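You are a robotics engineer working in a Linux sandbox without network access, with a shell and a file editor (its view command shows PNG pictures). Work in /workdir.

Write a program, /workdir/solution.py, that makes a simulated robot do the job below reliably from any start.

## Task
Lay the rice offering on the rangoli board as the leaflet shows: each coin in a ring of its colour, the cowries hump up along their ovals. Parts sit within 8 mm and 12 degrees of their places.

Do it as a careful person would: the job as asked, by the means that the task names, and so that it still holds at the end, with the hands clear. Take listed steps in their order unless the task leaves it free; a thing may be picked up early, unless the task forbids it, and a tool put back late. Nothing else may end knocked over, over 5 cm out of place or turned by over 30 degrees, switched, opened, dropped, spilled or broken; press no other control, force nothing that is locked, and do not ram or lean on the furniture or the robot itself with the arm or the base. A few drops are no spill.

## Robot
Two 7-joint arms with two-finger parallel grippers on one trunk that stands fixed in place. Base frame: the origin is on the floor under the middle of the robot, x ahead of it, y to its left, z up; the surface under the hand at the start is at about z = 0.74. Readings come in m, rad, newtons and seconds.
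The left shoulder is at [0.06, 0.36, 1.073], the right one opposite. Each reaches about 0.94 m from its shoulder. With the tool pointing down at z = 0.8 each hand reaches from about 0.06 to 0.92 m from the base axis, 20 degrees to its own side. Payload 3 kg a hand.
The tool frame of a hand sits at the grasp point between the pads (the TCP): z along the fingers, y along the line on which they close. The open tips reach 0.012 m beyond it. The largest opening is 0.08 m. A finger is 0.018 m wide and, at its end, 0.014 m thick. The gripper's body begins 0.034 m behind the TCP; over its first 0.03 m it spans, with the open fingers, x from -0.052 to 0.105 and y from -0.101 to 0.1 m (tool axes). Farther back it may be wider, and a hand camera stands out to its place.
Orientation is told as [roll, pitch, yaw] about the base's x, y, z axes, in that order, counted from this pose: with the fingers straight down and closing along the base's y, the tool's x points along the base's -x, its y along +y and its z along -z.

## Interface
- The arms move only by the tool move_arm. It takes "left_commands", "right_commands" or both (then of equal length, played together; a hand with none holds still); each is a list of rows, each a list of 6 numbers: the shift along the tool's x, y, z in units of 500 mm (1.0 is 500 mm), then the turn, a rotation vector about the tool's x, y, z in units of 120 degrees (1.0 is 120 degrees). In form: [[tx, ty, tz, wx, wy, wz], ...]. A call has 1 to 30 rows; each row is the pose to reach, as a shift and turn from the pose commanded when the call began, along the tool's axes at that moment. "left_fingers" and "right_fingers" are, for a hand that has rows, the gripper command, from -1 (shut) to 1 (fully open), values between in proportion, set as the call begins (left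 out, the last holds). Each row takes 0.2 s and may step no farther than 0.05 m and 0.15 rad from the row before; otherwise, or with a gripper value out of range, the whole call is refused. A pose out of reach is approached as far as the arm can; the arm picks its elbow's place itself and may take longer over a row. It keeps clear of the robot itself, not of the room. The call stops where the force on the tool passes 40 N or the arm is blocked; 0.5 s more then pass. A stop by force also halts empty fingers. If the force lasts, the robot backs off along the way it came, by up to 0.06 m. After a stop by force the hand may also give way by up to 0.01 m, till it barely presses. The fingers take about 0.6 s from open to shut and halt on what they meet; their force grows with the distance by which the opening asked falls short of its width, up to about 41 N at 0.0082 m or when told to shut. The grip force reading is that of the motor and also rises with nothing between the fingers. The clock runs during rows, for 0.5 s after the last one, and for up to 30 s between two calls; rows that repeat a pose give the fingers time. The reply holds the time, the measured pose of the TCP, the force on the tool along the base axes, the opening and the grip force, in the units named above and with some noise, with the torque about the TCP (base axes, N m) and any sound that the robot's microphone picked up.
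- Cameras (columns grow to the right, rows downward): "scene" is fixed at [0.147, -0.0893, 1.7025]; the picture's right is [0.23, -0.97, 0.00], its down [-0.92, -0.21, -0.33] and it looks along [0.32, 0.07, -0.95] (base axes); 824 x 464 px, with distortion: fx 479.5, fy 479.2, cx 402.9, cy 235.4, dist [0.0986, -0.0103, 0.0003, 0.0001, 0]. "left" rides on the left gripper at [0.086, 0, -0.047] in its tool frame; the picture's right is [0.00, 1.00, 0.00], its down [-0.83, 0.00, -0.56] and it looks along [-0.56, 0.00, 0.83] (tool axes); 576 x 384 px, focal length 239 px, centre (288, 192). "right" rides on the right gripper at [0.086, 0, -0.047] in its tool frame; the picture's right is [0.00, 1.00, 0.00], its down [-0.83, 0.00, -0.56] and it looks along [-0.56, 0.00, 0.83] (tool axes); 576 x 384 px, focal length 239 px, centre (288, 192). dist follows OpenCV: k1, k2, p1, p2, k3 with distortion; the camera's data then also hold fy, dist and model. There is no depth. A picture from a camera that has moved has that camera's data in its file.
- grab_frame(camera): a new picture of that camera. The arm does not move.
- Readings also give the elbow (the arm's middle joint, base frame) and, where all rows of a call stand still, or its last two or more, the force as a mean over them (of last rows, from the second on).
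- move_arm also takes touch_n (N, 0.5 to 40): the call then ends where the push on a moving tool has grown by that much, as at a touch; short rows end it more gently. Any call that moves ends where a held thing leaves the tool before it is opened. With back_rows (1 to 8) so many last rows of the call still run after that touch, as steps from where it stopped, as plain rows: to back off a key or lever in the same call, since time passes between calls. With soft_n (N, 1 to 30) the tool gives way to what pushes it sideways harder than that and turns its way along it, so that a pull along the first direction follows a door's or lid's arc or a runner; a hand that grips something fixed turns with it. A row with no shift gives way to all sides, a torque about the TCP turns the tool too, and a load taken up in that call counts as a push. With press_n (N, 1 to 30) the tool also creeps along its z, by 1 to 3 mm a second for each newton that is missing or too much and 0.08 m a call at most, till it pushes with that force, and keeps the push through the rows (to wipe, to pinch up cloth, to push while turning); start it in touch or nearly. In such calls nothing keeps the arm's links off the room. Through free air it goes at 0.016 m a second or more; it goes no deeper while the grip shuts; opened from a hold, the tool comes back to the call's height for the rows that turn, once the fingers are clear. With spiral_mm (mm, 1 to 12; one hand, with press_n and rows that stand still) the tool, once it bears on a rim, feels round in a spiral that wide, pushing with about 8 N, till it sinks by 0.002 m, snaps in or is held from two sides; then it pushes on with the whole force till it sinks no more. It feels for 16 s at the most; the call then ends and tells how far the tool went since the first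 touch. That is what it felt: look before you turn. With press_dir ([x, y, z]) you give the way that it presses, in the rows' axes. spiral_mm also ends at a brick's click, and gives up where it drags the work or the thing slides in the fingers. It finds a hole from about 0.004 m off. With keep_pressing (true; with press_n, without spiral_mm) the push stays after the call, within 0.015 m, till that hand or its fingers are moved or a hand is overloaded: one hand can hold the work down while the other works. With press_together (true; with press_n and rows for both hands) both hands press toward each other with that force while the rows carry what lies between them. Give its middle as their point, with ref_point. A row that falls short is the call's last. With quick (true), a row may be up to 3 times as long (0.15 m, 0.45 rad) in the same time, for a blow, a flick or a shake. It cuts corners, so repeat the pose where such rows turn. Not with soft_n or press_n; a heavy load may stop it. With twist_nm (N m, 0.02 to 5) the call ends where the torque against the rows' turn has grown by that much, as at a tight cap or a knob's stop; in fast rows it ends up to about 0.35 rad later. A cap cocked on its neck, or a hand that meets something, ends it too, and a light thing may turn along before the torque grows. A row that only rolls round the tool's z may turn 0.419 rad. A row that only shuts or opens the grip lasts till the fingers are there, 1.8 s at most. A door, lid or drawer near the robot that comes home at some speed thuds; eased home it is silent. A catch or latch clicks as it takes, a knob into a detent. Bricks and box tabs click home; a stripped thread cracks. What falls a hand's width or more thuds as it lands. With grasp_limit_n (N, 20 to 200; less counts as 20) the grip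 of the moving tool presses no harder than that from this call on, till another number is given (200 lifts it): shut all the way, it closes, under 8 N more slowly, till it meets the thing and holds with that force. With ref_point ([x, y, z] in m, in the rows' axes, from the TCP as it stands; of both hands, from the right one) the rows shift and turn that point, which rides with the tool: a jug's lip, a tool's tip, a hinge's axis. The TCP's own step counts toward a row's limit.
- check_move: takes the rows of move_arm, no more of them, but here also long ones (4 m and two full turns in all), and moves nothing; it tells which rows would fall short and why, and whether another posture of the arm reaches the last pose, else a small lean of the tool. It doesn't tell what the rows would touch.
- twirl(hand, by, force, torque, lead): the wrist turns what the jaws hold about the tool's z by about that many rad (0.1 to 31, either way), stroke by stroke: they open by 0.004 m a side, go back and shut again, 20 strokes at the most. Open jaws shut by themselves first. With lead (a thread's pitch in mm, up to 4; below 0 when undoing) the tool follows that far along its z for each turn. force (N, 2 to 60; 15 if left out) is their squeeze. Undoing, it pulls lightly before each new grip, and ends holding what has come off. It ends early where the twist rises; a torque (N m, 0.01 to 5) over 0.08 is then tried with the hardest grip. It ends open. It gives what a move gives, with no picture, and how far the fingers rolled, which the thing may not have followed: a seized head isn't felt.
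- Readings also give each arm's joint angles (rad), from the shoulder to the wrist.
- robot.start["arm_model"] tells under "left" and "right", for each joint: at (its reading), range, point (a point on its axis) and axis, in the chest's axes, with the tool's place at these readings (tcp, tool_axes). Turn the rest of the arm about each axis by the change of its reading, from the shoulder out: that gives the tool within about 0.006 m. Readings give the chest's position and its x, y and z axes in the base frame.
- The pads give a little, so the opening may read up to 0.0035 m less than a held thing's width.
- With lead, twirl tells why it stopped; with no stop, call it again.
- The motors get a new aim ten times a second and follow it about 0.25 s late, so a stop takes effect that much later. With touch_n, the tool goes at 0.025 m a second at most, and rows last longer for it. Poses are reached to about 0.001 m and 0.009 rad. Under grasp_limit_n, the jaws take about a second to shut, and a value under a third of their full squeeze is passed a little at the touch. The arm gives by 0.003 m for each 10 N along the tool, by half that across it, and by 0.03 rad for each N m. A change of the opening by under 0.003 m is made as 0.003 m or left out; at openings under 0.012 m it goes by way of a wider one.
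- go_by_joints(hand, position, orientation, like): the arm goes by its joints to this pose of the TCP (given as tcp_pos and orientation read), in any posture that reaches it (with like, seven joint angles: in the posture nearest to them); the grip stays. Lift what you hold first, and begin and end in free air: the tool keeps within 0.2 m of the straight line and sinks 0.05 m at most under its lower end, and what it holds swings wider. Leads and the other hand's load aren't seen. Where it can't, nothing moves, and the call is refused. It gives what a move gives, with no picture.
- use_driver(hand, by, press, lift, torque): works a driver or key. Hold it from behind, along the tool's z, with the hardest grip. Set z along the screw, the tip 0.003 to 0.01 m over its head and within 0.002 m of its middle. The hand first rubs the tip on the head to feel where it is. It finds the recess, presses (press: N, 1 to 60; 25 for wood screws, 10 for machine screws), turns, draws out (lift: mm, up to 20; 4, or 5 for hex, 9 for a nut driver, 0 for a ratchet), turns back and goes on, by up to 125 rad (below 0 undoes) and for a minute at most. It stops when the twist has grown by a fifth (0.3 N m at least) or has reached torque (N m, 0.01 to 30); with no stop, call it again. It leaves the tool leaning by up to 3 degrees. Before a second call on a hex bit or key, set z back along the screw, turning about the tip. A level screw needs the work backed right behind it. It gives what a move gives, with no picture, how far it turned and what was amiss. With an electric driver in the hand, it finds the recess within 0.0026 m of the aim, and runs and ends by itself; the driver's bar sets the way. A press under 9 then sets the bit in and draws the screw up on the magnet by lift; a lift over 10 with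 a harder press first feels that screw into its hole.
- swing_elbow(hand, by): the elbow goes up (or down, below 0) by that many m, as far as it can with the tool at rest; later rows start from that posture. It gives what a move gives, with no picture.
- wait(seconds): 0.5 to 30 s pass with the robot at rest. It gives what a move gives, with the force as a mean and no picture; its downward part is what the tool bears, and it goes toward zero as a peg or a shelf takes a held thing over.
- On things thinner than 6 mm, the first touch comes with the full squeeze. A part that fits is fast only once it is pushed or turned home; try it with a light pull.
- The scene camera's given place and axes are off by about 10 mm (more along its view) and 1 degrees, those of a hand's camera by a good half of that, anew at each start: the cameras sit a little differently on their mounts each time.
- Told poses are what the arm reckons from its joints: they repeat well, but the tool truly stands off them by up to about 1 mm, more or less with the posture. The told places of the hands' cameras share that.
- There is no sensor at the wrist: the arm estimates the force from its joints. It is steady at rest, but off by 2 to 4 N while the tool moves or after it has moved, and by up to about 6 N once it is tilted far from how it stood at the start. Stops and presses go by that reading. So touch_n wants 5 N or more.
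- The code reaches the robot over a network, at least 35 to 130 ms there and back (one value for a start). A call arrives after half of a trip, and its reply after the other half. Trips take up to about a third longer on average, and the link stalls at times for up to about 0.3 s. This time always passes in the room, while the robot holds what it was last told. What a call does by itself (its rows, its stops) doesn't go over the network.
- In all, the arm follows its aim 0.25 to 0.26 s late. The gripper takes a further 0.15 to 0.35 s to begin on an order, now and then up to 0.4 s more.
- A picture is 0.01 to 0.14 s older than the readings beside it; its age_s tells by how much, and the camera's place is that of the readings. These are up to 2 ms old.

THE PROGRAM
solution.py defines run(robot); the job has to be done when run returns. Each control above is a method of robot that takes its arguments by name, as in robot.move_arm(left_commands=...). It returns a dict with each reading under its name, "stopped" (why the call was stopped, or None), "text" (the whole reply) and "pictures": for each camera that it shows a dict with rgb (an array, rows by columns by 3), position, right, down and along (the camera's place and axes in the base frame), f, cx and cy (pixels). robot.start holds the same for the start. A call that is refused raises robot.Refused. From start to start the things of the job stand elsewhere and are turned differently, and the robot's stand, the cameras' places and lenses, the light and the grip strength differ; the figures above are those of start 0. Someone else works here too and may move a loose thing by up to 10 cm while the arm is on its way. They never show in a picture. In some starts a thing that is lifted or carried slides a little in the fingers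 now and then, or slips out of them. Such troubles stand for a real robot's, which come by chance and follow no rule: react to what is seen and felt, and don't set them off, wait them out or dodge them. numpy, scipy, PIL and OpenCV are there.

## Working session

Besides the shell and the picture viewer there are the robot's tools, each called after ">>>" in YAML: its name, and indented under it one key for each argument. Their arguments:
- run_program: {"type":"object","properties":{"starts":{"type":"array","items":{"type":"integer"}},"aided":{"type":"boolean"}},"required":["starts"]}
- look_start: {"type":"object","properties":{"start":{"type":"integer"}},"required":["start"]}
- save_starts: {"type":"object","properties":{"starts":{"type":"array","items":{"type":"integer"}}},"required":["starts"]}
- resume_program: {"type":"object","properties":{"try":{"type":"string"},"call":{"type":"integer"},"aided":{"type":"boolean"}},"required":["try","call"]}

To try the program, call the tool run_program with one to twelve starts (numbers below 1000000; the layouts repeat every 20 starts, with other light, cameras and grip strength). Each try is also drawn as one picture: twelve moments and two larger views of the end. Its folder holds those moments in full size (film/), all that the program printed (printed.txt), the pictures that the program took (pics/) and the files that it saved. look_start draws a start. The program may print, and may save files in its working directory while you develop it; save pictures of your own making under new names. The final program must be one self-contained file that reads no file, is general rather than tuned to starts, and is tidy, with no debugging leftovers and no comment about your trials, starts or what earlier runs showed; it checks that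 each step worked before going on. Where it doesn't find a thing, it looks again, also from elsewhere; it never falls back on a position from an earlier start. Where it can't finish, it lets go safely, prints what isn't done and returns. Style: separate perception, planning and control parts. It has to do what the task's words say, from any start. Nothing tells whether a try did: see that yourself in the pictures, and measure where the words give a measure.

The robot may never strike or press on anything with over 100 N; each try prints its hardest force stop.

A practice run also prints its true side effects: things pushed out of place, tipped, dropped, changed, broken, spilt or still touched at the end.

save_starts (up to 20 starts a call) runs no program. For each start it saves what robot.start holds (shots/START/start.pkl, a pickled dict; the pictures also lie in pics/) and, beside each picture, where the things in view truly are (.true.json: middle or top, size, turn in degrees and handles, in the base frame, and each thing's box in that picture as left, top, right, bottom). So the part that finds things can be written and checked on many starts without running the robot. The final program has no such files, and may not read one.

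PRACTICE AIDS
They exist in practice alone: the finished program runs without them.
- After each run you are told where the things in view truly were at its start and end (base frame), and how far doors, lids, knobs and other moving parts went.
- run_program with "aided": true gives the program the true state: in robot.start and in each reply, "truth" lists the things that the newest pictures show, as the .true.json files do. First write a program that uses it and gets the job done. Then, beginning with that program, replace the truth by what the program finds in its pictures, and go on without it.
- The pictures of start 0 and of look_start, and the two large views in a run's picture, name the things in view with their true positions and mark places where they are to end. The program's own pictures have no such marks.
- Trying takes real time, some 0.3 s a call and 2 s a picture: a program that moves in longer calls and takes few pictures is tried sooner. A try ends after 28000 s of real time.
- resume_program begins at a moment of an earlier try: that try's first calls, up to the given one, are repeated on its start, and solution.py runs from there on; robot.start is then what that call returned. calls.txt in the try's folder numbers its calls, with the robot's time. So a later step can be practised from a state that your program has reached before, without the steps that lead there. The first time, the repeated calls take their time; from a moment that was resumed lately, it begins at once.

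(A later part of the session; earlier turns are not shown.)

>>> run_program:
  starts: [300,301,302,303,304,305,306,307,308,309]
  aided: false

```text
start 300: the program ran to its end; ended at 454 s after 254 calls; force stops 0; side effects: none; picture: runs/045_start300/film.png
truly, at the start (base frame, m): painted rangoli board middle [0.559, -0.031, 0.75], turned -90.0 degrees; large gold coin middle [0.451, 0.263, 0.755], turned -91.0 degrees; large gold coin middle [0.555, 0.261, 0.755], turned -91.0 degrees; large silver coin middle [0.607, 0.26, 0.755], turned -91.0 degrees; large silver coin middle [0.503, 0.262, 0.755], turned -91.0 degrees; large money cowrie middle [0.45, 0.192, 0.753], turned -91.0 degrees; large money cowrie middle [0.502, 0.19, 0.753], turned 89.0 degrees; large money cowrie middle [0.554, 0.189, 0.753], turned -91.0 degrees; large money cowrie middle [0.606, 0.187, 0.753], turned 89.0 degrees; double jasmine blossom middle [0.43, -0.302, 0.753], turned -87.0 degrees; double jasmine blossom middle [0.432, -0.35, 0.753], turned -87.0 degrees; oblong brass stool middle [0.575, -0.289, 0.76], turned -87.0 degrees; narrow betel leaf middle [0.503, -0.292, 0.754], turned -87.0 degrees; heaped rice cup middle [0.427, -0.248, 0.759], turned -87.0 degrees; leaf and flower tray middle [0.508, -0.292, 0.748], turned -87.0 degrees; coin and shell tray middle [0.528, 0.226, 0.747], turned -91.0 degrees
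truly, at the end (base frame, m): painted rangoli board middle [0.559, -0.031, 0.75], turned -90.0 degrees; large gold coin middle [0.464, 0.062, 0.761], turned -90.0 degrees; large gold coin middle [0.652, 0.064, 0.761], turned -90.0 degrees; large silver coin middle [0.652, -0.124, 0.761], turned -90.0 degrees; large silver coin middle [0.465, -0.126, 0.761], turned -90.0 degrees; large money cowrie middle [0.459, -0.031, 0.769], turned -89.0 degrees; large money cowrie middle [0.557, 0.069, 0.769], turned -1.0 degrees; large money cowrie middle [0.559, -0.13, 0.769], turned -179.0 degrees; large money cowrie middle [0.659, -0.03, 0.769], turned 90.0 degrees; double jasmine blossom middle [0.559, -0.07, 0.799], turned -45.0 degrees; double jasmine blossom middle [0.559, 0.005, 0.799], turned -44.0 degrees; oblong brass stool middle [0.559, -0.031, 0.775], turned -90.0 degrees; narrow betel leaf middle [0.558, -0.036, 0.787], turned -90.0 degrees; heaped rice cup middle [0.559, -0.031, 0.806], turned -93.0 degrees; leaf and flower tray middle [0.508, -0.292, 0.748], turned -87.0 degrees; coin and shell tray middle [0.528, 0.226, 0.747], turned -91.0 degrees
The offering is laid.

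start 301: the program ran to its end; ended at 523 s after 283 calls; force stops 0; side effects: none; picture: runs/045_start301/film.png
truly, at the start (base frame, m): painted rangoli board middle [0.541, -0.025, 0.75], turned -100.0 degrees; large gold coin middle [0.453, 0.268, 0.755], turned -90.0 degrees; large gold coin middle [0.557, 0.268, 0.755], turned -90.0 degrees; large silver coin middle [0.609, 0.269, 0.755], turned -90.0 degrees; large silver coin middle [0.505, 0.268, 0.755], turned -90.0 degrees; large money cowrie middle [0.454, 0.196, 0.753], turned -90.0 degrees; large money cowrie middle [0.506, 0.196, 0.753], turned 90.0 degrees; large money cowrie middle [0.558, 0.197, 0.753], turned -90.0 degrees; large money cowrie middle [0.61, 0.196, 0.753], turned 90.0 degrees; double jasmine blossom middle [0.417, -0.306, 0.753], turned -90.0 degrees; double jasmine blossom middle [0.417, -0.354, 0.753], turned -90.0 degrees; oblong brass stool middle [0.563, -0.299, 0.76], turned -90.0 degrees; narrow betel leaf middle [0.491, -0.299, 0.754], turned -90.0 degrees; heaped rice cup middle [0.416, -0.252, 0.759], turned -90.0 degrees; coin and shell tray middle [0.532, 0.232, 0.747], turned -90.0 degrees; rice offering leaflet middle [0.831, -0.015, 0.873], turned -90.0 degrees
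truly, at the end (base frame, m): painted rangoli board middle [0.488, -0.021, 0.75], turned -100.0 degrees; large gold coin middle [0.411, 0.087, 0.761], turned -99.0 degrees; large gold coin middle [0.596, 0.055, 0.761], turned -100.0 degrees; large silver coin middle [0.564, -0.129, 0.761], turned -92.0 degrees; large silver coin middle [0.38, -0.098, 0.761], turned -99.0 degrees; large money cowrie middle [0.47, -0.119, 0.769], turned -9.0 degrees; large money cowrie middle [0.503, 0.077, 0.769], turned 171.0 degrees; large money cowrie middle [0.39, -0.005, 0.769], turned -101.0 degrees; large money cowrie middle [0.587, -0.037, 0.769], turned 81.0 degrees; double jasmine blossom middle [0.483, -0.06, 0.799], turned -55.0 degrees; double jasmine blossom middle [0.494, 0.016, 0.799], turned -100.0 degrees; oblong brass stool middle [0.489, -0.02, 0.775], turned -100.0 degrees; narrow betel leaf middle [0.489, -0.026, 0.787], turned -100.0 degrees; heaped rice cup middle [0.488, -0.022, 0.806], turned -99.0 degrees; leaf and flower tray middle [0.495, -0.3, 0.748], turned -90.0 degrees; coin and shell tray middle [0.532, 0.232, 0.747], turned -90.0 degrees
The offering is laid.

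start 302: the program ran to its end; ended at 493 s after 257 calls; force stops 0; side effects: none; picture: runs/045_start302/film.png
truly, at the start (base frame, m): painted rangoli board middle [0.509, 0.001, 0.75], turned -89.0 degrees; large gold coin middle [0.377, 0.268, 0.755], turned -91.0 degrees; large gold coin middle [0.481, 0.267, 0.755], turned -91.0 degrees; large silver coin middle [0.533, 0.266, 0.755], turned -91.0 degrees; large silver coin middle [0.429, 0.267, 0.755], turned -91.0 degrees; large money cowrie middle [0.375, 0.197, 0.753], turned -91.0 degrees; large money cowrie middle [0.427, 0.195, 0.753], turned 89.0 degrees; large money cowrie middle [0.479, 0.195, 0.753], turned -91.0 degrees; large money cowrie middle [0.531, 0.193, 0.753], turned 89.0 degrees; double jasmine blossom middle [0.396, -0.256, 0.753], turned -103.0 degrees; double jasmine blossom middle [0.385, -0.303, 0.753], turned -103.0 degrees; oblong brass stool middle [0.54, -0.284, 0.76], turned -103.0 degrees; narrow betel leaf middle [0.469, -0.267, 0.754], turned -103.0 degrees; heaped rice cup middle [0.408, -0.204, 0.759], turned -103.0 degrees; leaf and flower tray middle [0.473, -0.268, 0.748], turned -103.0 degrees; coin and shell tray middle [0.454, 0.231, 0.747], turned -91.0 degrees
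truly, at the end (base frame, m): painted rangoli board middle [0.509, 0.001, 0.75], turned -89.0 degrees; large gold coin middle [0.415, 0.093, 0.761], turned -89.0 degrees; large gold coin middle [0.603, 0.096, 0.761], turned -134.0 degrees; large silver coin middle [0.605, -0.092, 0.761], turned -134.0 degrees; large silver coin middle [0.417, -0.094, 0.761], turned -89.0 degrees; large money cowrie middle [0.411, 0.0, 0.769], turned -89.0 degrees; large money cowrie middle [0.509, 0.1, 0.769], turned -178.0 degrees; large money cowrie middle [0.511, -0.099, 0.769], turned -179.0 degrees; large money cowrie middle [0.609, 0.003, 0.769], turned 91.0 degrees; double jasmine blossom middle [0.511, -0.038, 0.799], turned -133.0 degrees; double jasmine blossom middle [0.511, 0.039, 0.799], turned -44.0 degrees; oblong brass stool middle [0.51, 0.002, 0.775], turned -89.0 degrees; narrow betel leaf middle [0.513, -0.003, 0.787], turned -89.0 degrees; heaped rice cup middle [0.512, 0.0, 0.806], turned -90.0 degrees; leaf and flower tray middle [0.473, -0.268, 0.748], turned -103.0 degrees; coin and shell tray middle [0.454, 0.231, 0.747], turned -91.0 degrees
The offering is laid.

start 303: the program ran to its end; ended at 528 s after 282 calls; force stops 0; side effects: none; picture: runs/045_start303/film.png
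truly, at the start (base frame, m): painted rangoli board middle [0.502, 0.069, 0.75], turned -95.0 degrees; large gold coin middle [0.387, 0.366, 0.755], turned -90.0 degrees; large gold coin middle [0.491, 0.366, 0.755], turned -90.0 degrees; large silver coin middle [0.543, 0.366, 0.755], turned -90.0 degrees; large silver coin middle [0.439, 0.366, 0.755], turned -90.0 degrees; large money cowrie middle [0.387, 0.294, 0.753], turned -90.0 degrees; large money cowrie middle [0.439, 0.294, 0.753], turned 90.0 degrees; large money cowrie middle [0.491, 0.294, 0.753], turned -90.0 degrees; large money cowrie middle [0.543, 0.294, 0.753], turned 90.0 degrees; double jasmine blossom middle [0.378, -0.187, 0.753], turned -95.0 degrees; double jasmine blossom middle [0.373, -0.235, 0.753], turned -95.0 degrees; oblong brass stool middle [0.524, -0.195, 0.76], turned -95.0 degrees; narrow betel leaf middle [0.452, -0.188, 0.754], turned -95.0 degrees; heaped rice cup middle [0.383, -0.133, 0.759], turned -95.0 degrees; coin and shell tray middle [0.465, 0.33, 0.747], turned -90.0 degrees; leaf and flower tray middle [0.456, -0.188, 0.748], turned -95.0 degrees
truly, at the end (base frame, m): painted rangoli board middle [0.502, 0.069, 0.75], turned -95.0 degrees; large gold coin middle [0.417, 0.169, 0.761], turned -95.0 degrees; large gold coin middle [0.602, 0.154, 0.761], turned -140.0 degrees; large silver coin middle [0.587, -0.033, 0.761], turned -140.0 degrees; large silver coin middle [0.402, -0.017, 0.761], turned -95.0 degrees; large money cowrie middle [0.403, 0.077, 0.769], turned -94.0 degrees; large money cowrie middle [0.508, 0.168, 0.769], turned 175.0 degrees; large money cowrie middle [0.493, -0.032, 0.769], turned -4.0 degrees; large money cowrie middle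 [0.601, 0.06, 0.769], turned 85.0 degrees; double jasmine blossom middle [0.499, 0.029, 0.799], turned -139.0 degrees; double jasmine blossom middle [0.505, 0.106, 0.799], turned -93.0 degrees; oblong brass stool middle [0.502, 0.068, 0.775], turned -95.0 degrees; narrow betel leaf middle [0.502, 0.063, 0.787], turned -95.0 degrees; heaped rice cup middle [0.503, 0.068, 0.806], turned -95.0 degrees; coin and shell tray middle [0.465, 0.33, 0.747], turned -90.0 degrees; leaf and flower tray middle [0.456, -0.188, 0.748], turned -95.0 degrees
The offering is laid.

start 304: the program ran to its end; ended at 470 s after 251 calls; force stops 0; side effects: none; picture: runs/045_start304/film.png
truly, at the start (base frame, m): painted rangoli board middle [0.536, 0.019, 0.75], turned -86.0 degrees; large gold coin middle [0.412, 0.312, 0.755], turned -90.0 degrees; large gold coin middle [0.516, 0.312, 0.755], turned -90.0 degrees; large silver coin middle [0.568, 0.312, 0.755], turned -90.0 degrees; large silver coin middle [0.464, 0.312, 0.755], turned -90.0 degrees; large money cowrie middle [0.412, 0.241, 0.753], turned -90.0 degrees; large money cowrie middle [0.464, 0.24, 0.753], turned 90.0 degrees; large money cowrie middle [0.516, 0.24, 0.753], turned -90.0 degrees; large money cowrie middle [0.568, 0.239, 0.753], turned 90.0 degrees; double jasmine blossom middle [0.458, -0.27, 0.753], turned -85.0 degrees; double jasmine blossom middle [0.462, -0.318, 0.753], turned -85.0 degrees; oblong brass stool middle [0.603, -0.251, 0.76], turned -85.0 degrees; narrow betel leaf middle [0.531, -0.258, 0.754], turned -85.0 degrees; heaped rice cup middle [0.453, -0.216, 0.759], turned -85.0 degrees; coin and shell tray middle [0.49, 0.276, 0.747], turned -90.0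 degrees; leaf and flower tray middle [0.535, -0.257, 0.748], turned -85.0 degrees
truly, at the end (base frame, m): painted rangoli board middle [0.536, 0.019, 0.75], turned -86.0 degrees; large gold coin middle [0.436, 0.106, 0.761], turned -86.0 degrees; large gold coin middle [0.622, 0.119, 0.761], turned -131.0 degrees; large silver coin middle [0.635, -0.069, 0.761], turned -87.0 degrees; large silver coin middle [0.448, -0.082, 0.761], turned -86.0 degrees; large money cowrie middle [0.437, 0.011, 0.769], turned -85.0 degrees; large money cowrie middle [0.529, 0.118, 0.769], turned 4.0 degrees; large money cowrie middle [0.543, -0.082, 0.769], turned -177.0 degrees; large money cowrie middle [0.635, 0.025, 0.769], turned 94.0 degrees; double jasmine blossom middle [0.539, -0.019, 0.799], turned -42.0 degrees; double jasmine blossom middle [0.533, 0.057, 0.799], turned -87.0 degrees; oblong brass stool middle [0.536, 0.019, 0.775], turned -86.0 degrees; narrow betel leaf middle [0.538, 0.013, 0.787], turned -86.0 degrees; heaped rice cup middle [0.537, 0.018, 0.806], turned -87.0 degrees; coin and shell tray middle [0.49, 0.276, 0.747], turned -90.0 degrees; leaf and flower tray middle [0.535, -0.257, 0.748], turned -85.0 degrees
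The offering is laid.

start 305: the program ran to its end; ended at 458 s after 252 calls; force stops 0; side effects: none; picture: runs/045_start305/film.png
truly, at the start (base frame, m): painted rangoli board middle [0.58, -0.034, 0.75], turned -88.0 degrees; large gold coin middle [0.487, 0.266, 0.755], turned -90.0 degrees; large gold coin middle [0.591, 0.266, 0.755], turned -90.0 degrees; large silver coin middle [0.643, 0.266, 0.755], turned -90.0 degrees; large silver coin middle [0.539, 0.266, 0.755], turned -90.0 degrees; large money cowrie middle [0.487, 0.195, 0.753], turned -90.0 degrees; large money cowrie middle [0.539, 0.194, 0.753], turned 90.0 degrees; large money cowrie middle [0.591, 0.195, 0.753], turned -90.0 degrees; large money cowrie middle [0.643, 0.194, 0.753], turned 90.0 degrees; double jasmine blossom middle [0.5, -0.299, 0.753], turned -96.0 degrees; double jasmine blossom middle [0.494, -0.347, 0.753], turned -96.0 degrees; oblong brass stool middle [0.646, -0.31, 0.76], turned -96.0 degrees; narrow betel leaf middle [0.574, -0.301, 0.754], turned -96.0 degrees; heaped rice cup middle [0.506, -0.246, 0.759], turned -96.0 degrees; leaf and flower tray middle [0.578, -0.302, 0.748], turned -96.0 degrees; coin and shell tray middle [0.565, 0.23, 0.747], turned -90.0 degrees
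truly, at the end (base frame, m): painted rangoli board middle [0.58, -0.034, 0.75], turned -88.0 degrees; large gold coin middle [0.485, 0.057, 0.761], turned -88.0 degrees; large gold coin middle [0.671, 0.063, 0.761], turned -133.0 degrees; large silver coin middle [0.675, -0.124, 0.761], turned -133.0 degrees; large silver coin middle [0.489, -0.129, 0.761], turned -88.0 degrees; large money cowrie middle [0.481, -0.036, 0.769], turned -89.0 degrees; large money cowrie middle [0.577, 0.066, 0.769], turned 1.0 degrees; large money cowrie middle [0.582, -0.133, 0.769], turned -179.0 degrees; large money cowrie middle [0.679, -0.03, 0.769], turned 91.0 degrees; double jasmine blossom middle [0.581, -0.069, 0.799], turned -133.0 degrees; double jasmine blossom middle [0.579, 0.006, 0.799], turned -88.0 degrees; oblong brass stool middle [0.581, -0.032, 0.775], turned -89.0 degrees; narrow betel leaf middle [0.579, -0.037, 0.787], turned -88.0 degrees; heaped rice cup middle [0.58, -0.032, 0.806], turned -88.0 degrees; leaf and flower tray middle [0.578, -0.302, 0.748], turned -96.0 degrees; coin and shell tray middle [0.565, 0.23, 0.747], turned -90.0 degrees
The offering is laid.

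start 306: the program ran to its end; ended at 494 s after 266 calls; force stops 0; side effects: none; picture: runs/045_start306/film.png
truly, at the start (base frame, m): painted rangoli board middle [0.649, 0.007, 0.75], turned -90.0 degrees; large gold coin middle [0.53, 0.299, 0.755], turned -80.0 degrees; large gold coin middle [0.633, 0.317, 0.755], turned -80.0 degrees; large silver coin middle [0.684, 0.326, 0.755], turned -80.0 degrees; large silver coin middle [0.582, 0.308, 0.755], turned -80.0 degrees; large money cowrie middle [0.543, 0.228, 0.753], turned -80.0 degrees; large money cowrie middle [0.594, 0.236, 0.753], turned 100.0 degrees; large money cowrie middle [0.645, 0.246, 0.753], turned -80.0 degrees; large money cowrie middle [0.697, 0.254, 0.753], turned 100.0 degrees; double jasmine blossom middle [0.55, -0.259, 0.753], turned -84.0 degrees; double jasmine blossom middle [0.555, -0.307, 0.753], turned -84.0 degrees; oblong brass stool middle [0.694, -0.237, 0.76], turned -84.0 degrees; narrow betel leaf middle [0.622, -0.245, 0.754], turned -84.0 degrees; heaped rice cup middle [0.544, -0.206, 0.759], turned -84.0 degrees; coin and shell tray middle [0.614, 0.277, 0.747], turned -80.0 degrees; leaf and flower tray middle [0.626, -0.245, 0.748], turned -84.0 degrees
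truly, at the end (base frame, m): painted rangoli board middle [0.649, 0.007, 0.75], turned -90.0 degrees; large gold coin middle [0.555, 0.101, 0.761], turned -90.0 degrees; large gold coin middle [0.744, 0.099, 0.761], turned -135.0 degrees; large silver coin middle [0.743, -0.088, 0.761], turned -90.0 degrees; large silver coin middle [0.555, -0.087, 0.761], turned -90.0 degrees; large money cowrie middle [0.548, 0.007, 0.768], turned -87.0 degrees; large money cowrie middle [0.648, -0.094, 0.769], turned -179.0 degrees; large money cowrie middle [0.648, 0.106, 0.769], turned 1.0 degrees; large money cowrie middle [0.748, 0.006, 0.769], turned 90.0 degrees; double jasmine blossom middle [0.648, -0.033, 0.799], turned -45.0 degrees; double jasmine blossom middle [0.648, 0.042, 0.799], turned -90.0 degrees; oblong brass stool middle [0.648, 0.006, 0.775], turned -90.0 degrees; narrow betel leaf middle [0.649, 0.001, 0.787], turned -90.0 degrees; heaped rice cup middle [0.647, 0.007, 0.806], turned -90.0 degrees; coin and shell tray middle [0.614, 0.277, 0.747], turned -80.0 degrees; leaf and flower tray middle [0.626, -0.245, 0.748], turned -84.0 degrees
The offering is laid.

start 307: the program ran to its end; ended at 498 s after 287 calls; force stops 0; side effects: none; picture: runs/045_start307/film.png
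truly, at the start (base frame, m): painted rangoli board middle [0.496, -0.031, 0.75], turned -93.0 degrees; large gold coin middle [0.364, 0.248, 0.755], turned -80.0 degrees; large gold coin middle [0.466, 0.267, 0.755], turned -80.0 degrees; large silver coin middle [0.517, 0.276, 0.755], turned -80.0 degrees; large silver coin middle [0.415, 0.257, 0.755], turned -80.0 degrees; large money cowrie middle [0.377, 0.178, 0.753], turned -80.0 degrees; large money cowrie middle [0.428, 0.186, 0.753], turned 100.0 degrees; large money cowrie middle [0.479, 0.196, 0.753], turned -80.0 degrees; large money cowrie middle [0.53, 0.205, 0.753], turned 100.0 degrees; double jasmine blossom middle [0.409, -0.291, 0.753], turned -94.0 degrees; double jasmine blossom middle [0.406, -0.339, 0.753], turned -94.0 degrees; oblong brass stool middle [0.556, -0.295, 0.76], turned -94.0 degrees; narrow betel leaf middle [0.484, -0.29, 0.754], turned -94.0 degrees; heaped rice cup middle [0.413, -0.237, 0.759], turned -94.0 degrees; coin and shell tray middle [0.447, 0.227, 0.747], turned -80.0 degrees; leaf and flower tray middle [0.488, -0.29, 0.748], turned -94.0 degrees
truly, at the end (base frame, m): painted rangoli board middle [0.496, -0.031, 0.75], turned -93.0 degrees; large gold coin middle [0.408, 0.067, 0.761], turned -92.0 degrees; large gold coin middle [0.594, 0.059, 0.761], turned -92.0 degrees; large silver coin middle [0.585, -0.129, 0.761], turned -50.0 degrees; large silver coin middle [0.398, -0.121, 0.761], turned -92.0 degrees; large money cowrie middle [0.399, -0.026, 0.769], turned -95.0 degrees; large money cowrie middle [0.491, -0.132, 0.769], turned 177.0 degrees; large money cowrie middle [0.499, 0.068, 0.769], turned -2.0 degrees; large money cowrie middle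 [0.595, -0.035, 0.769], turned 87.0 degrees; double jasmine blossom middle [0.494, -0.069, 0.799], turned -137.0 degrees; double jasmine blossom middle [0.497, 0.006, 0.799], turned -92.0 degrees; oblong brass stool middle [0.496, -0.031, 0.775], turned -93.0 degrees; narrow betel leaf middle [0.496, -0.039, 0.787], turned -93.0 degrees; heaped rice cup middle [0.494, -0.033, 0.806], turned -93.0 degrees; leaf and flower tray middle [0.488, -0.29, 0.748], turned -94.0 degrees; coin and shell tray middle [0.447, 0.227, 0.747], turned -80.0 degrees
The offering is laid.

start 308: the program ran to its end; ended at 594 s after 320 calls; force stops 0; side effects: none; picture: runs/045_start308/film.png
truly, at the start (base frame, m): painted rangoli board middle [0.646, 0.025, 0.75], turned -86.0 degrees; large gold coin middle [0.532, 0.307, 0.755], turned -84.0 degrees; large gold coin middle [0.635, 0.318, 0.755], turned -84.0 degrees; large silver coin middle [0.687, 0.323, 0.755], turned -84.0 degrees; large silver coin middle [0.583, 0.312, 0.755], turned -84.0 degrees; large money cowrie middle [0.539, 0.236, 0.753], turned -84.0 degrees; large money cowrie middle [0.591, 0.24, 0.753], turned 96.0 degrees; large money cowrie middle [0.642, 0.246, 0.753], turned -84.0 degrees; large money cowrie middle [0.694, 0.251, 0.753], turned 96.0 degrees; double jasmine blossom middle [0.531, -0.276, 0.753], turned -79.0 degrees; double jasmine blossom middle [0.541, -0.324, 0.753], turned -79.0 degrees; oblong brass stool middle [0.673, -0.242, 0.76], turned -79.0 degrees; narrow betel leaf middle [0.603, -0.256, 0.754], turned -79.0 degrees; heaped rice cup middle [0.521, -0.223, 0.759], turned -79.0 degrees; leaf and flower tray middle [0.607, -0.256, 0.748],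 turned -79.0 degrees; coin and shell tray middle [0.613, 0.279, 0.747], turned -84.0 degrees
truly, at the end (base frame, m): painted rangoli board middle [0.646, 0.025, 0.75], turned -86.0 degrees; large gold coin middle [0.546, 0.111, 0.761], turned -89.0 degrees; large gold coin middle [0.731, 0.126, 0.761], turned -37.0 degrees; large silver coin middle [0.746, -0.062, 0.761], turned -41.0 degrees; large silver coin middle [0.559, -0.075, 0.761], turned -87.0 degrees; large money cowrie middle [0.547, 0.017, 0.769], turned -85.0 degrees; large money cowrie middle [0.654, -0.075, 0.769], turned -176.0 degrees; large money cowrie middle [0.637, 0.124, 0.769], turned 4.0 degrees; large money cowrie middle [0.745, 0.033, 0.769], turned 94.0 degrees; double jasmine blossom middle [0.649, -0.014, 0.799], turned -130.0 degrees; double jasmine blossom middle [0.643, 0.062, 0.799], turned -131.0 degrees; oblong brass stool middle [0.646, 0.025, 0.775], turned -86.0 degrees; narrow betel leaf middle [0.646, 0.016, 0.787], turned -86.0 degrees; heaped rice cup middle [0.645, 0.025, 0.806], turned -86.0 degrees; coin and shell tray middle [0.613, 0.279, 0.747], turned -84.0 degrees; leaf and flower tray middle [0.607, -0.256, 0.748], turned -79.0 degrees
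The offering is laid.

start 309: the program ran to its end; ended at 462 s after 252 calls; force stops 0; side effects: none; picture: runs/045_start309/film.png
truly, at the start (base frame, m): painted rangoli board middle [0.492, -0.021, 0.75], turned -88.0 degrees; large gold coin middle [0.405, 0.254, 0.755], turned -75.0 degrees; large gold coin middle [0.505, 0.281, 0.755], turned -75.0 degrees; large silver coin middle [0.555, 0.294, 0.755], turned -75.0 degrees; large silver coin middle [0.455, 0.267, 0.755], turned -75.0 degrees; large money cowrie middle [0.423, 0.185, 0.753], turned -75.0 degrees; large money cowrie middle [0.473, 0.197, 0.753], turned 105.0 degrees; large money cowrie middle [0.523, 0.211, 0.753], turned -75.0 degrees; large money cowrie middle [0.574, 0.224, 0.753], turned 105.0 degrees; double jasmine blossom middle [0.395, -0.314, 0.753], turned -90.0 degrees; double jasmine blossom middle [0.395, -0.362, 0.753], turned -90.0 degrees; oblong brass stool middle [0.541, -0.307, 0.76], turned -90.0 degrees; narrow betel leaf middle [0.469, -0.307, 0.754], turned -90.0 degrees; heaped rice cup middle [0.395, -0.26, 0.759], turned -90.0 degrees; coin and shell tray middle [0.489, 0.239, 0.747], turned -75.0 degrees; leaf and flower tray middle [0.473, -0.307, 0.748], turned -90.0 degrees
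truly, at the end (base frame, m): painted rangoli board middle [0.492, -0.021, 0.75], turned -88.0 degrees; large gold coin middle [0.397, 0.071, 0.761], turned -43.0 degrees; large silver coin middle [0.401, -0.117, 0.761], turned -89.0 degrees; large silver coin middle [0.589, -0.113, 0.761], turned -44.0 degrees; large money cowrie middle [0.495, -0.12, 0.769], turned 2.0 degrees; large money cowrie middle [0.591, -0.018, 0.769], turned -88.0 degrees; large money cowrie middle [0.392, -0.023, 0.769], turned 92.0 degrees; double jasmine blossom middle [0.492, -0.057, 0.799], turned -134.0 degrees; double jasmine blossom middle [0.49, 0.019, 0.799], turned -88.0 degrees; oblong brass stool middle [0.491, -0.019, 0.775], turned -89.0 degrees; narrow betel leaf middle [0.49, -0.025, 0.787], turned -89.0 degrees; heaped rice cup middle [0.491, -0.02, 0.806], turned -89.0 degrees; leaf and flower tray middle [0.473, -0.307, 0.748], turned -90.0 degrees; coin and shell tray middle [0.489, 0.239, 0.747], turned -75.0 degrees
The offering is laid.
```

```bash
cd /workdir && ls runs/045_start309 runs/045_start309/film | head -40; ls runs/045_start309/pics | tail -4; head -5 runs/045_start309/calls.txt; cat runs/045_start309/printed.txt | head; for s in 300 301 302 303 304 305 306 307 308 309; do echo -n "$s: pics $(ls runs/045_start$s/pics/*.png | wc -l) left-tool "; grep -c "left the tool" runs/045_start$s/calls.txt; done
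python - <<'E'
import cv2,glob,numpy as np
ims=[]
for s in range(300,310):
    f=sorted(glob.glob(f'runs/045_start{s}/pics/*.png'))[-1]
    im=cv2.imread(f)[40:340,130:450].copy()
    cv2.putText(im,str(s),(4,18),0,0.6,(0,255,255),2); ims.append(im)
cv2.imwrite('sheet045.png',np.vstack([np.hstack(ims[:5]),np.hstack(ims[5:])]))
E
```

```text
runs/045_start309:
calls.txt
film
film.png
pics
printed.txt
solution.py

runs/045_start309/film:
00_0s.png
01_26s.png
02_54s.png
03_87s.png
04_110s.png
05_134s.png
06_170s.png
07_202s.png
08_252s.png
09_313s.png
10_371s.png
11_462s.png
288_right.json
288_right.png
290_right.json
290_right.png
1 2.2 s move_arm
2 4.2 s move_arm
3 4.2 s grab_frame
4 6.5 s move_arm
5 13.1 s move_arm
The offering is laid.
300: pics 65 left-tool 0
301: pics 75 left-tool 0
302: pics 69 left-tool 0
303: pics 68 left-tool 0
304: pics 65 left-tool 0
305: pics 65 left-tool 0
306: pics 65 left-tool 0
307: pics 65 left-tool 0
308: pics 86 left-tool 0
309: pics 65 left-tool 0
```

View /workdir/sheet045.png

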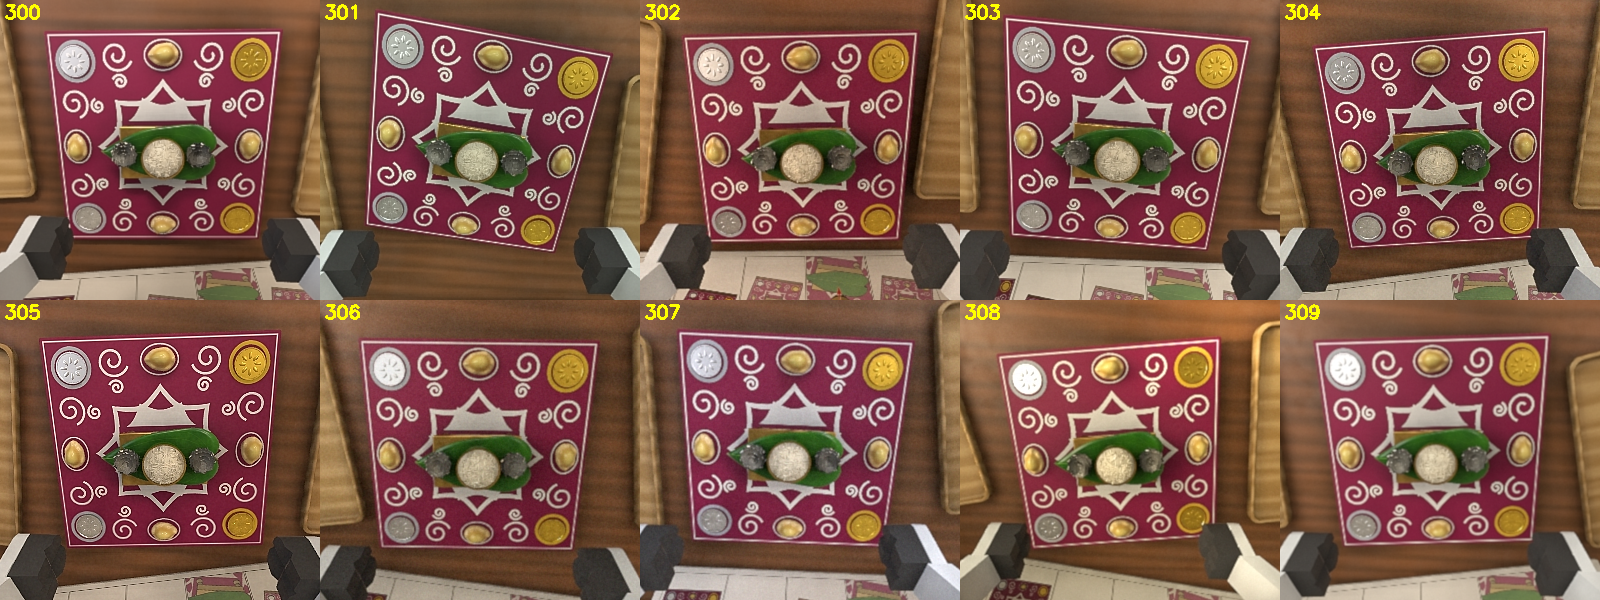

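```bash
cd /workdir && cat > chk.py <<'E'
import sys, numpy as np
# line: start | board x y yaw | G x y ; S x y ; C x y yaw ; B x y ; T x y yaw ; L x y yaw ; U x y
P={'G':[(-93.6,93.6,0),(-93.6,-93.6,0)],'S':[(93.6,93.6,0),(93.6,-93.6,0)],'C':[(0,99.6,0),(0,-99.6,0),(99.6,0,90),(-99.6,0,90)],'B':[(38,0,0),(-38,0,0)],'T':[(0,0,0)],'L':[(5,0,0)],'U':[(0,0,0)]}
for line in sys.stdin:
    if not line.strip(): continue
    s,b,rest=line.split('|'); bx,by,yaw=map(float,b.split()); c,n=np.cos(np.radians(yaw)),np.sin(np.radians(yaw))
    worst=(0,''); wa=0; cnt=0
    for it in rest.split(';'):
        k,*v=it.split(); v=list(map(float,v)); dx,dy=v[0]-bx,v[1]-by; p=np.array([c*dx+n*dy,-n*dx+c*dy])
        g=min(P[k],key=lambda g:np.hypot(*(p-g[:2]))); d=np.hypot(*(p-g[:2])); worst=max(worst,(d,k)); cnt+=1
        if len(v)>2: per=360 if k=='L' else 180; wa=max(wa,abs((v[2]-yaw-g[2]+per/2)%per-per/2))
    print(s,'parts',cnt,'max %.1f mm (%s) %.0f deg'%(*worst,wa))
E
python chk.py <<'E'
300|559 -31 -90|G 464 62;G 652 64;S 652 -124;S 465 -126;C 459 -31 -89;C 557 69 -1;C 559 -130 -179;C 659 -30 90;B 559 -70;B 559 5;T 559 -31 -90;L 558 -36 -90;U 559 -31
301|488 -21 -100|G 411 87;G 596 55;S 564 -129;S 380 -98;C 470 -119 -9;C 503 77 171;C 390 -5 -101;C 587 -37 81;B 483 -60;B 494 16;T 489 -20 -100;L 489 -26 -100;U 488 -22
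302|509 1 -89|G 415 93;G 603 96;S 605 -92;S 417 -94;C 411 0 -89;C 509 100 -178;C 511 -99 -179;C 609 3 91;B 511 -38;B 511 39;T 510 2 -89;L 513 -3 -89;U 512 0
303|502 69 -95|G 417 169;G 602 154;S 587 -33;S 402 -17;C 403 77 -94;C 508 168 175;C 493 -32 -4;C 601 60 85;B 499 29;B 505 106;T 502 68 -95;L 502 63 -95;U 503 68
304|536 19 -86|G 436 106;G 622 119;S 635 -69;S 448 -82;C 437 11 -85;C 529 118 4;C 543 -82 -177;C 635 25 94;B 539 -19;B 533 57;T 536 19 -86;L 538 13 -86;U 537 18
305|580 -34 -88|G 485 57;G 671 63;S 675 -124;S 489 -129;C 481 -36 -89;C 577 66 1;C 582 -133 -179;C 679 -30 91;B 581 -69;B 579 6;T 581 -32 -89;L 579 -37 -88;U 580 -32
306|649 7 -90|G 555 101;G 744 99;S 743 -88;S 555 -87;C 548 7 -87;C 648 -94 -179;C 648 106 1;C 748 6 90;B 648 -33;B 648 42;T 648 6 -90;L 649 1 -90;U 647 7
307|496 -31 -93|G 408 67;G 594 59;S 585 -129;S 398 -121;C 399 -26 -95;C 491 -132 177;C 499 68 -2;C 595 -35 87;B 494 -69;B 497 6;T 496 -31 -93;L 496 -39 -93;U 494 -33
308|646 25 -86|G 546 111;G 731 126;S 746 -62;S 559 -75;C 547 17 -85;C 654 -75 -176;C 637 124 4;C 745 33 94;B 649 -14;B 643 62;T 646 25 -86;L 646 16 -86;U 645 25
309|492 -21 -88|G 397 71;S 401 -117;S 589 -113;C 495 -120 2;C 591 -18 -88;C 392 -23 92;B 492 -57;B 490 19;T 491 -19 -89;L 490 -25 -89;U 491 -20
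E
cat > strip.py <<'E'
import cv2,glob,sys,numpy as np
d,a,b=sys.argv[1],int(sys.argv[2]),int(sys.argv[3])
fs=sorted(glob.glob(f'runs/{d}/pics/*.png'))[a:b]
ims=[]
for f in fs:
    im=cv2.resize(cv2.imread(f),(240,160),interpolation=cv2.INTER_AREA); cv2.putText(im,f.split('/')[-1][:5],(2,14),0,0.5,(0,255,255),1); ims.append(im)
while len(ims)%8: ims.append(0*ims[0])
cv2.imwrite('strip.png' if len(sys.argv)<5 else sys.argv[4],np.vstack([np.hstack(ims[i:i+8]) for i in range(0,len(ims),8)]))
E
python strip.py 045_start301 0 80 strip301.png; python strip.py 045_start308 10 90 strip308.png
```

```text
300 parts 13 max 2.0 mm (C) 1 deg
301 parts 13 max 2.3 mm (C) 1 deg
302 parts 13 max 4.0 mm (L) 1 deg
303 parts 13 max 2.7 mm (C) 1 deg
304 parts 13 max 1.9 mm (L) 1 deg
305 parts 13 max 3.0 mm (B) 1 deg
306 parts 13 max 3.2 mm (B) 3 deg
307 parts 13 max 3.0 mm (L) 2 deg
308 parts 13 max 4.0 mm (L) 1 deg
309 parts 11 max 2.5 mm (G) 1 deg
```

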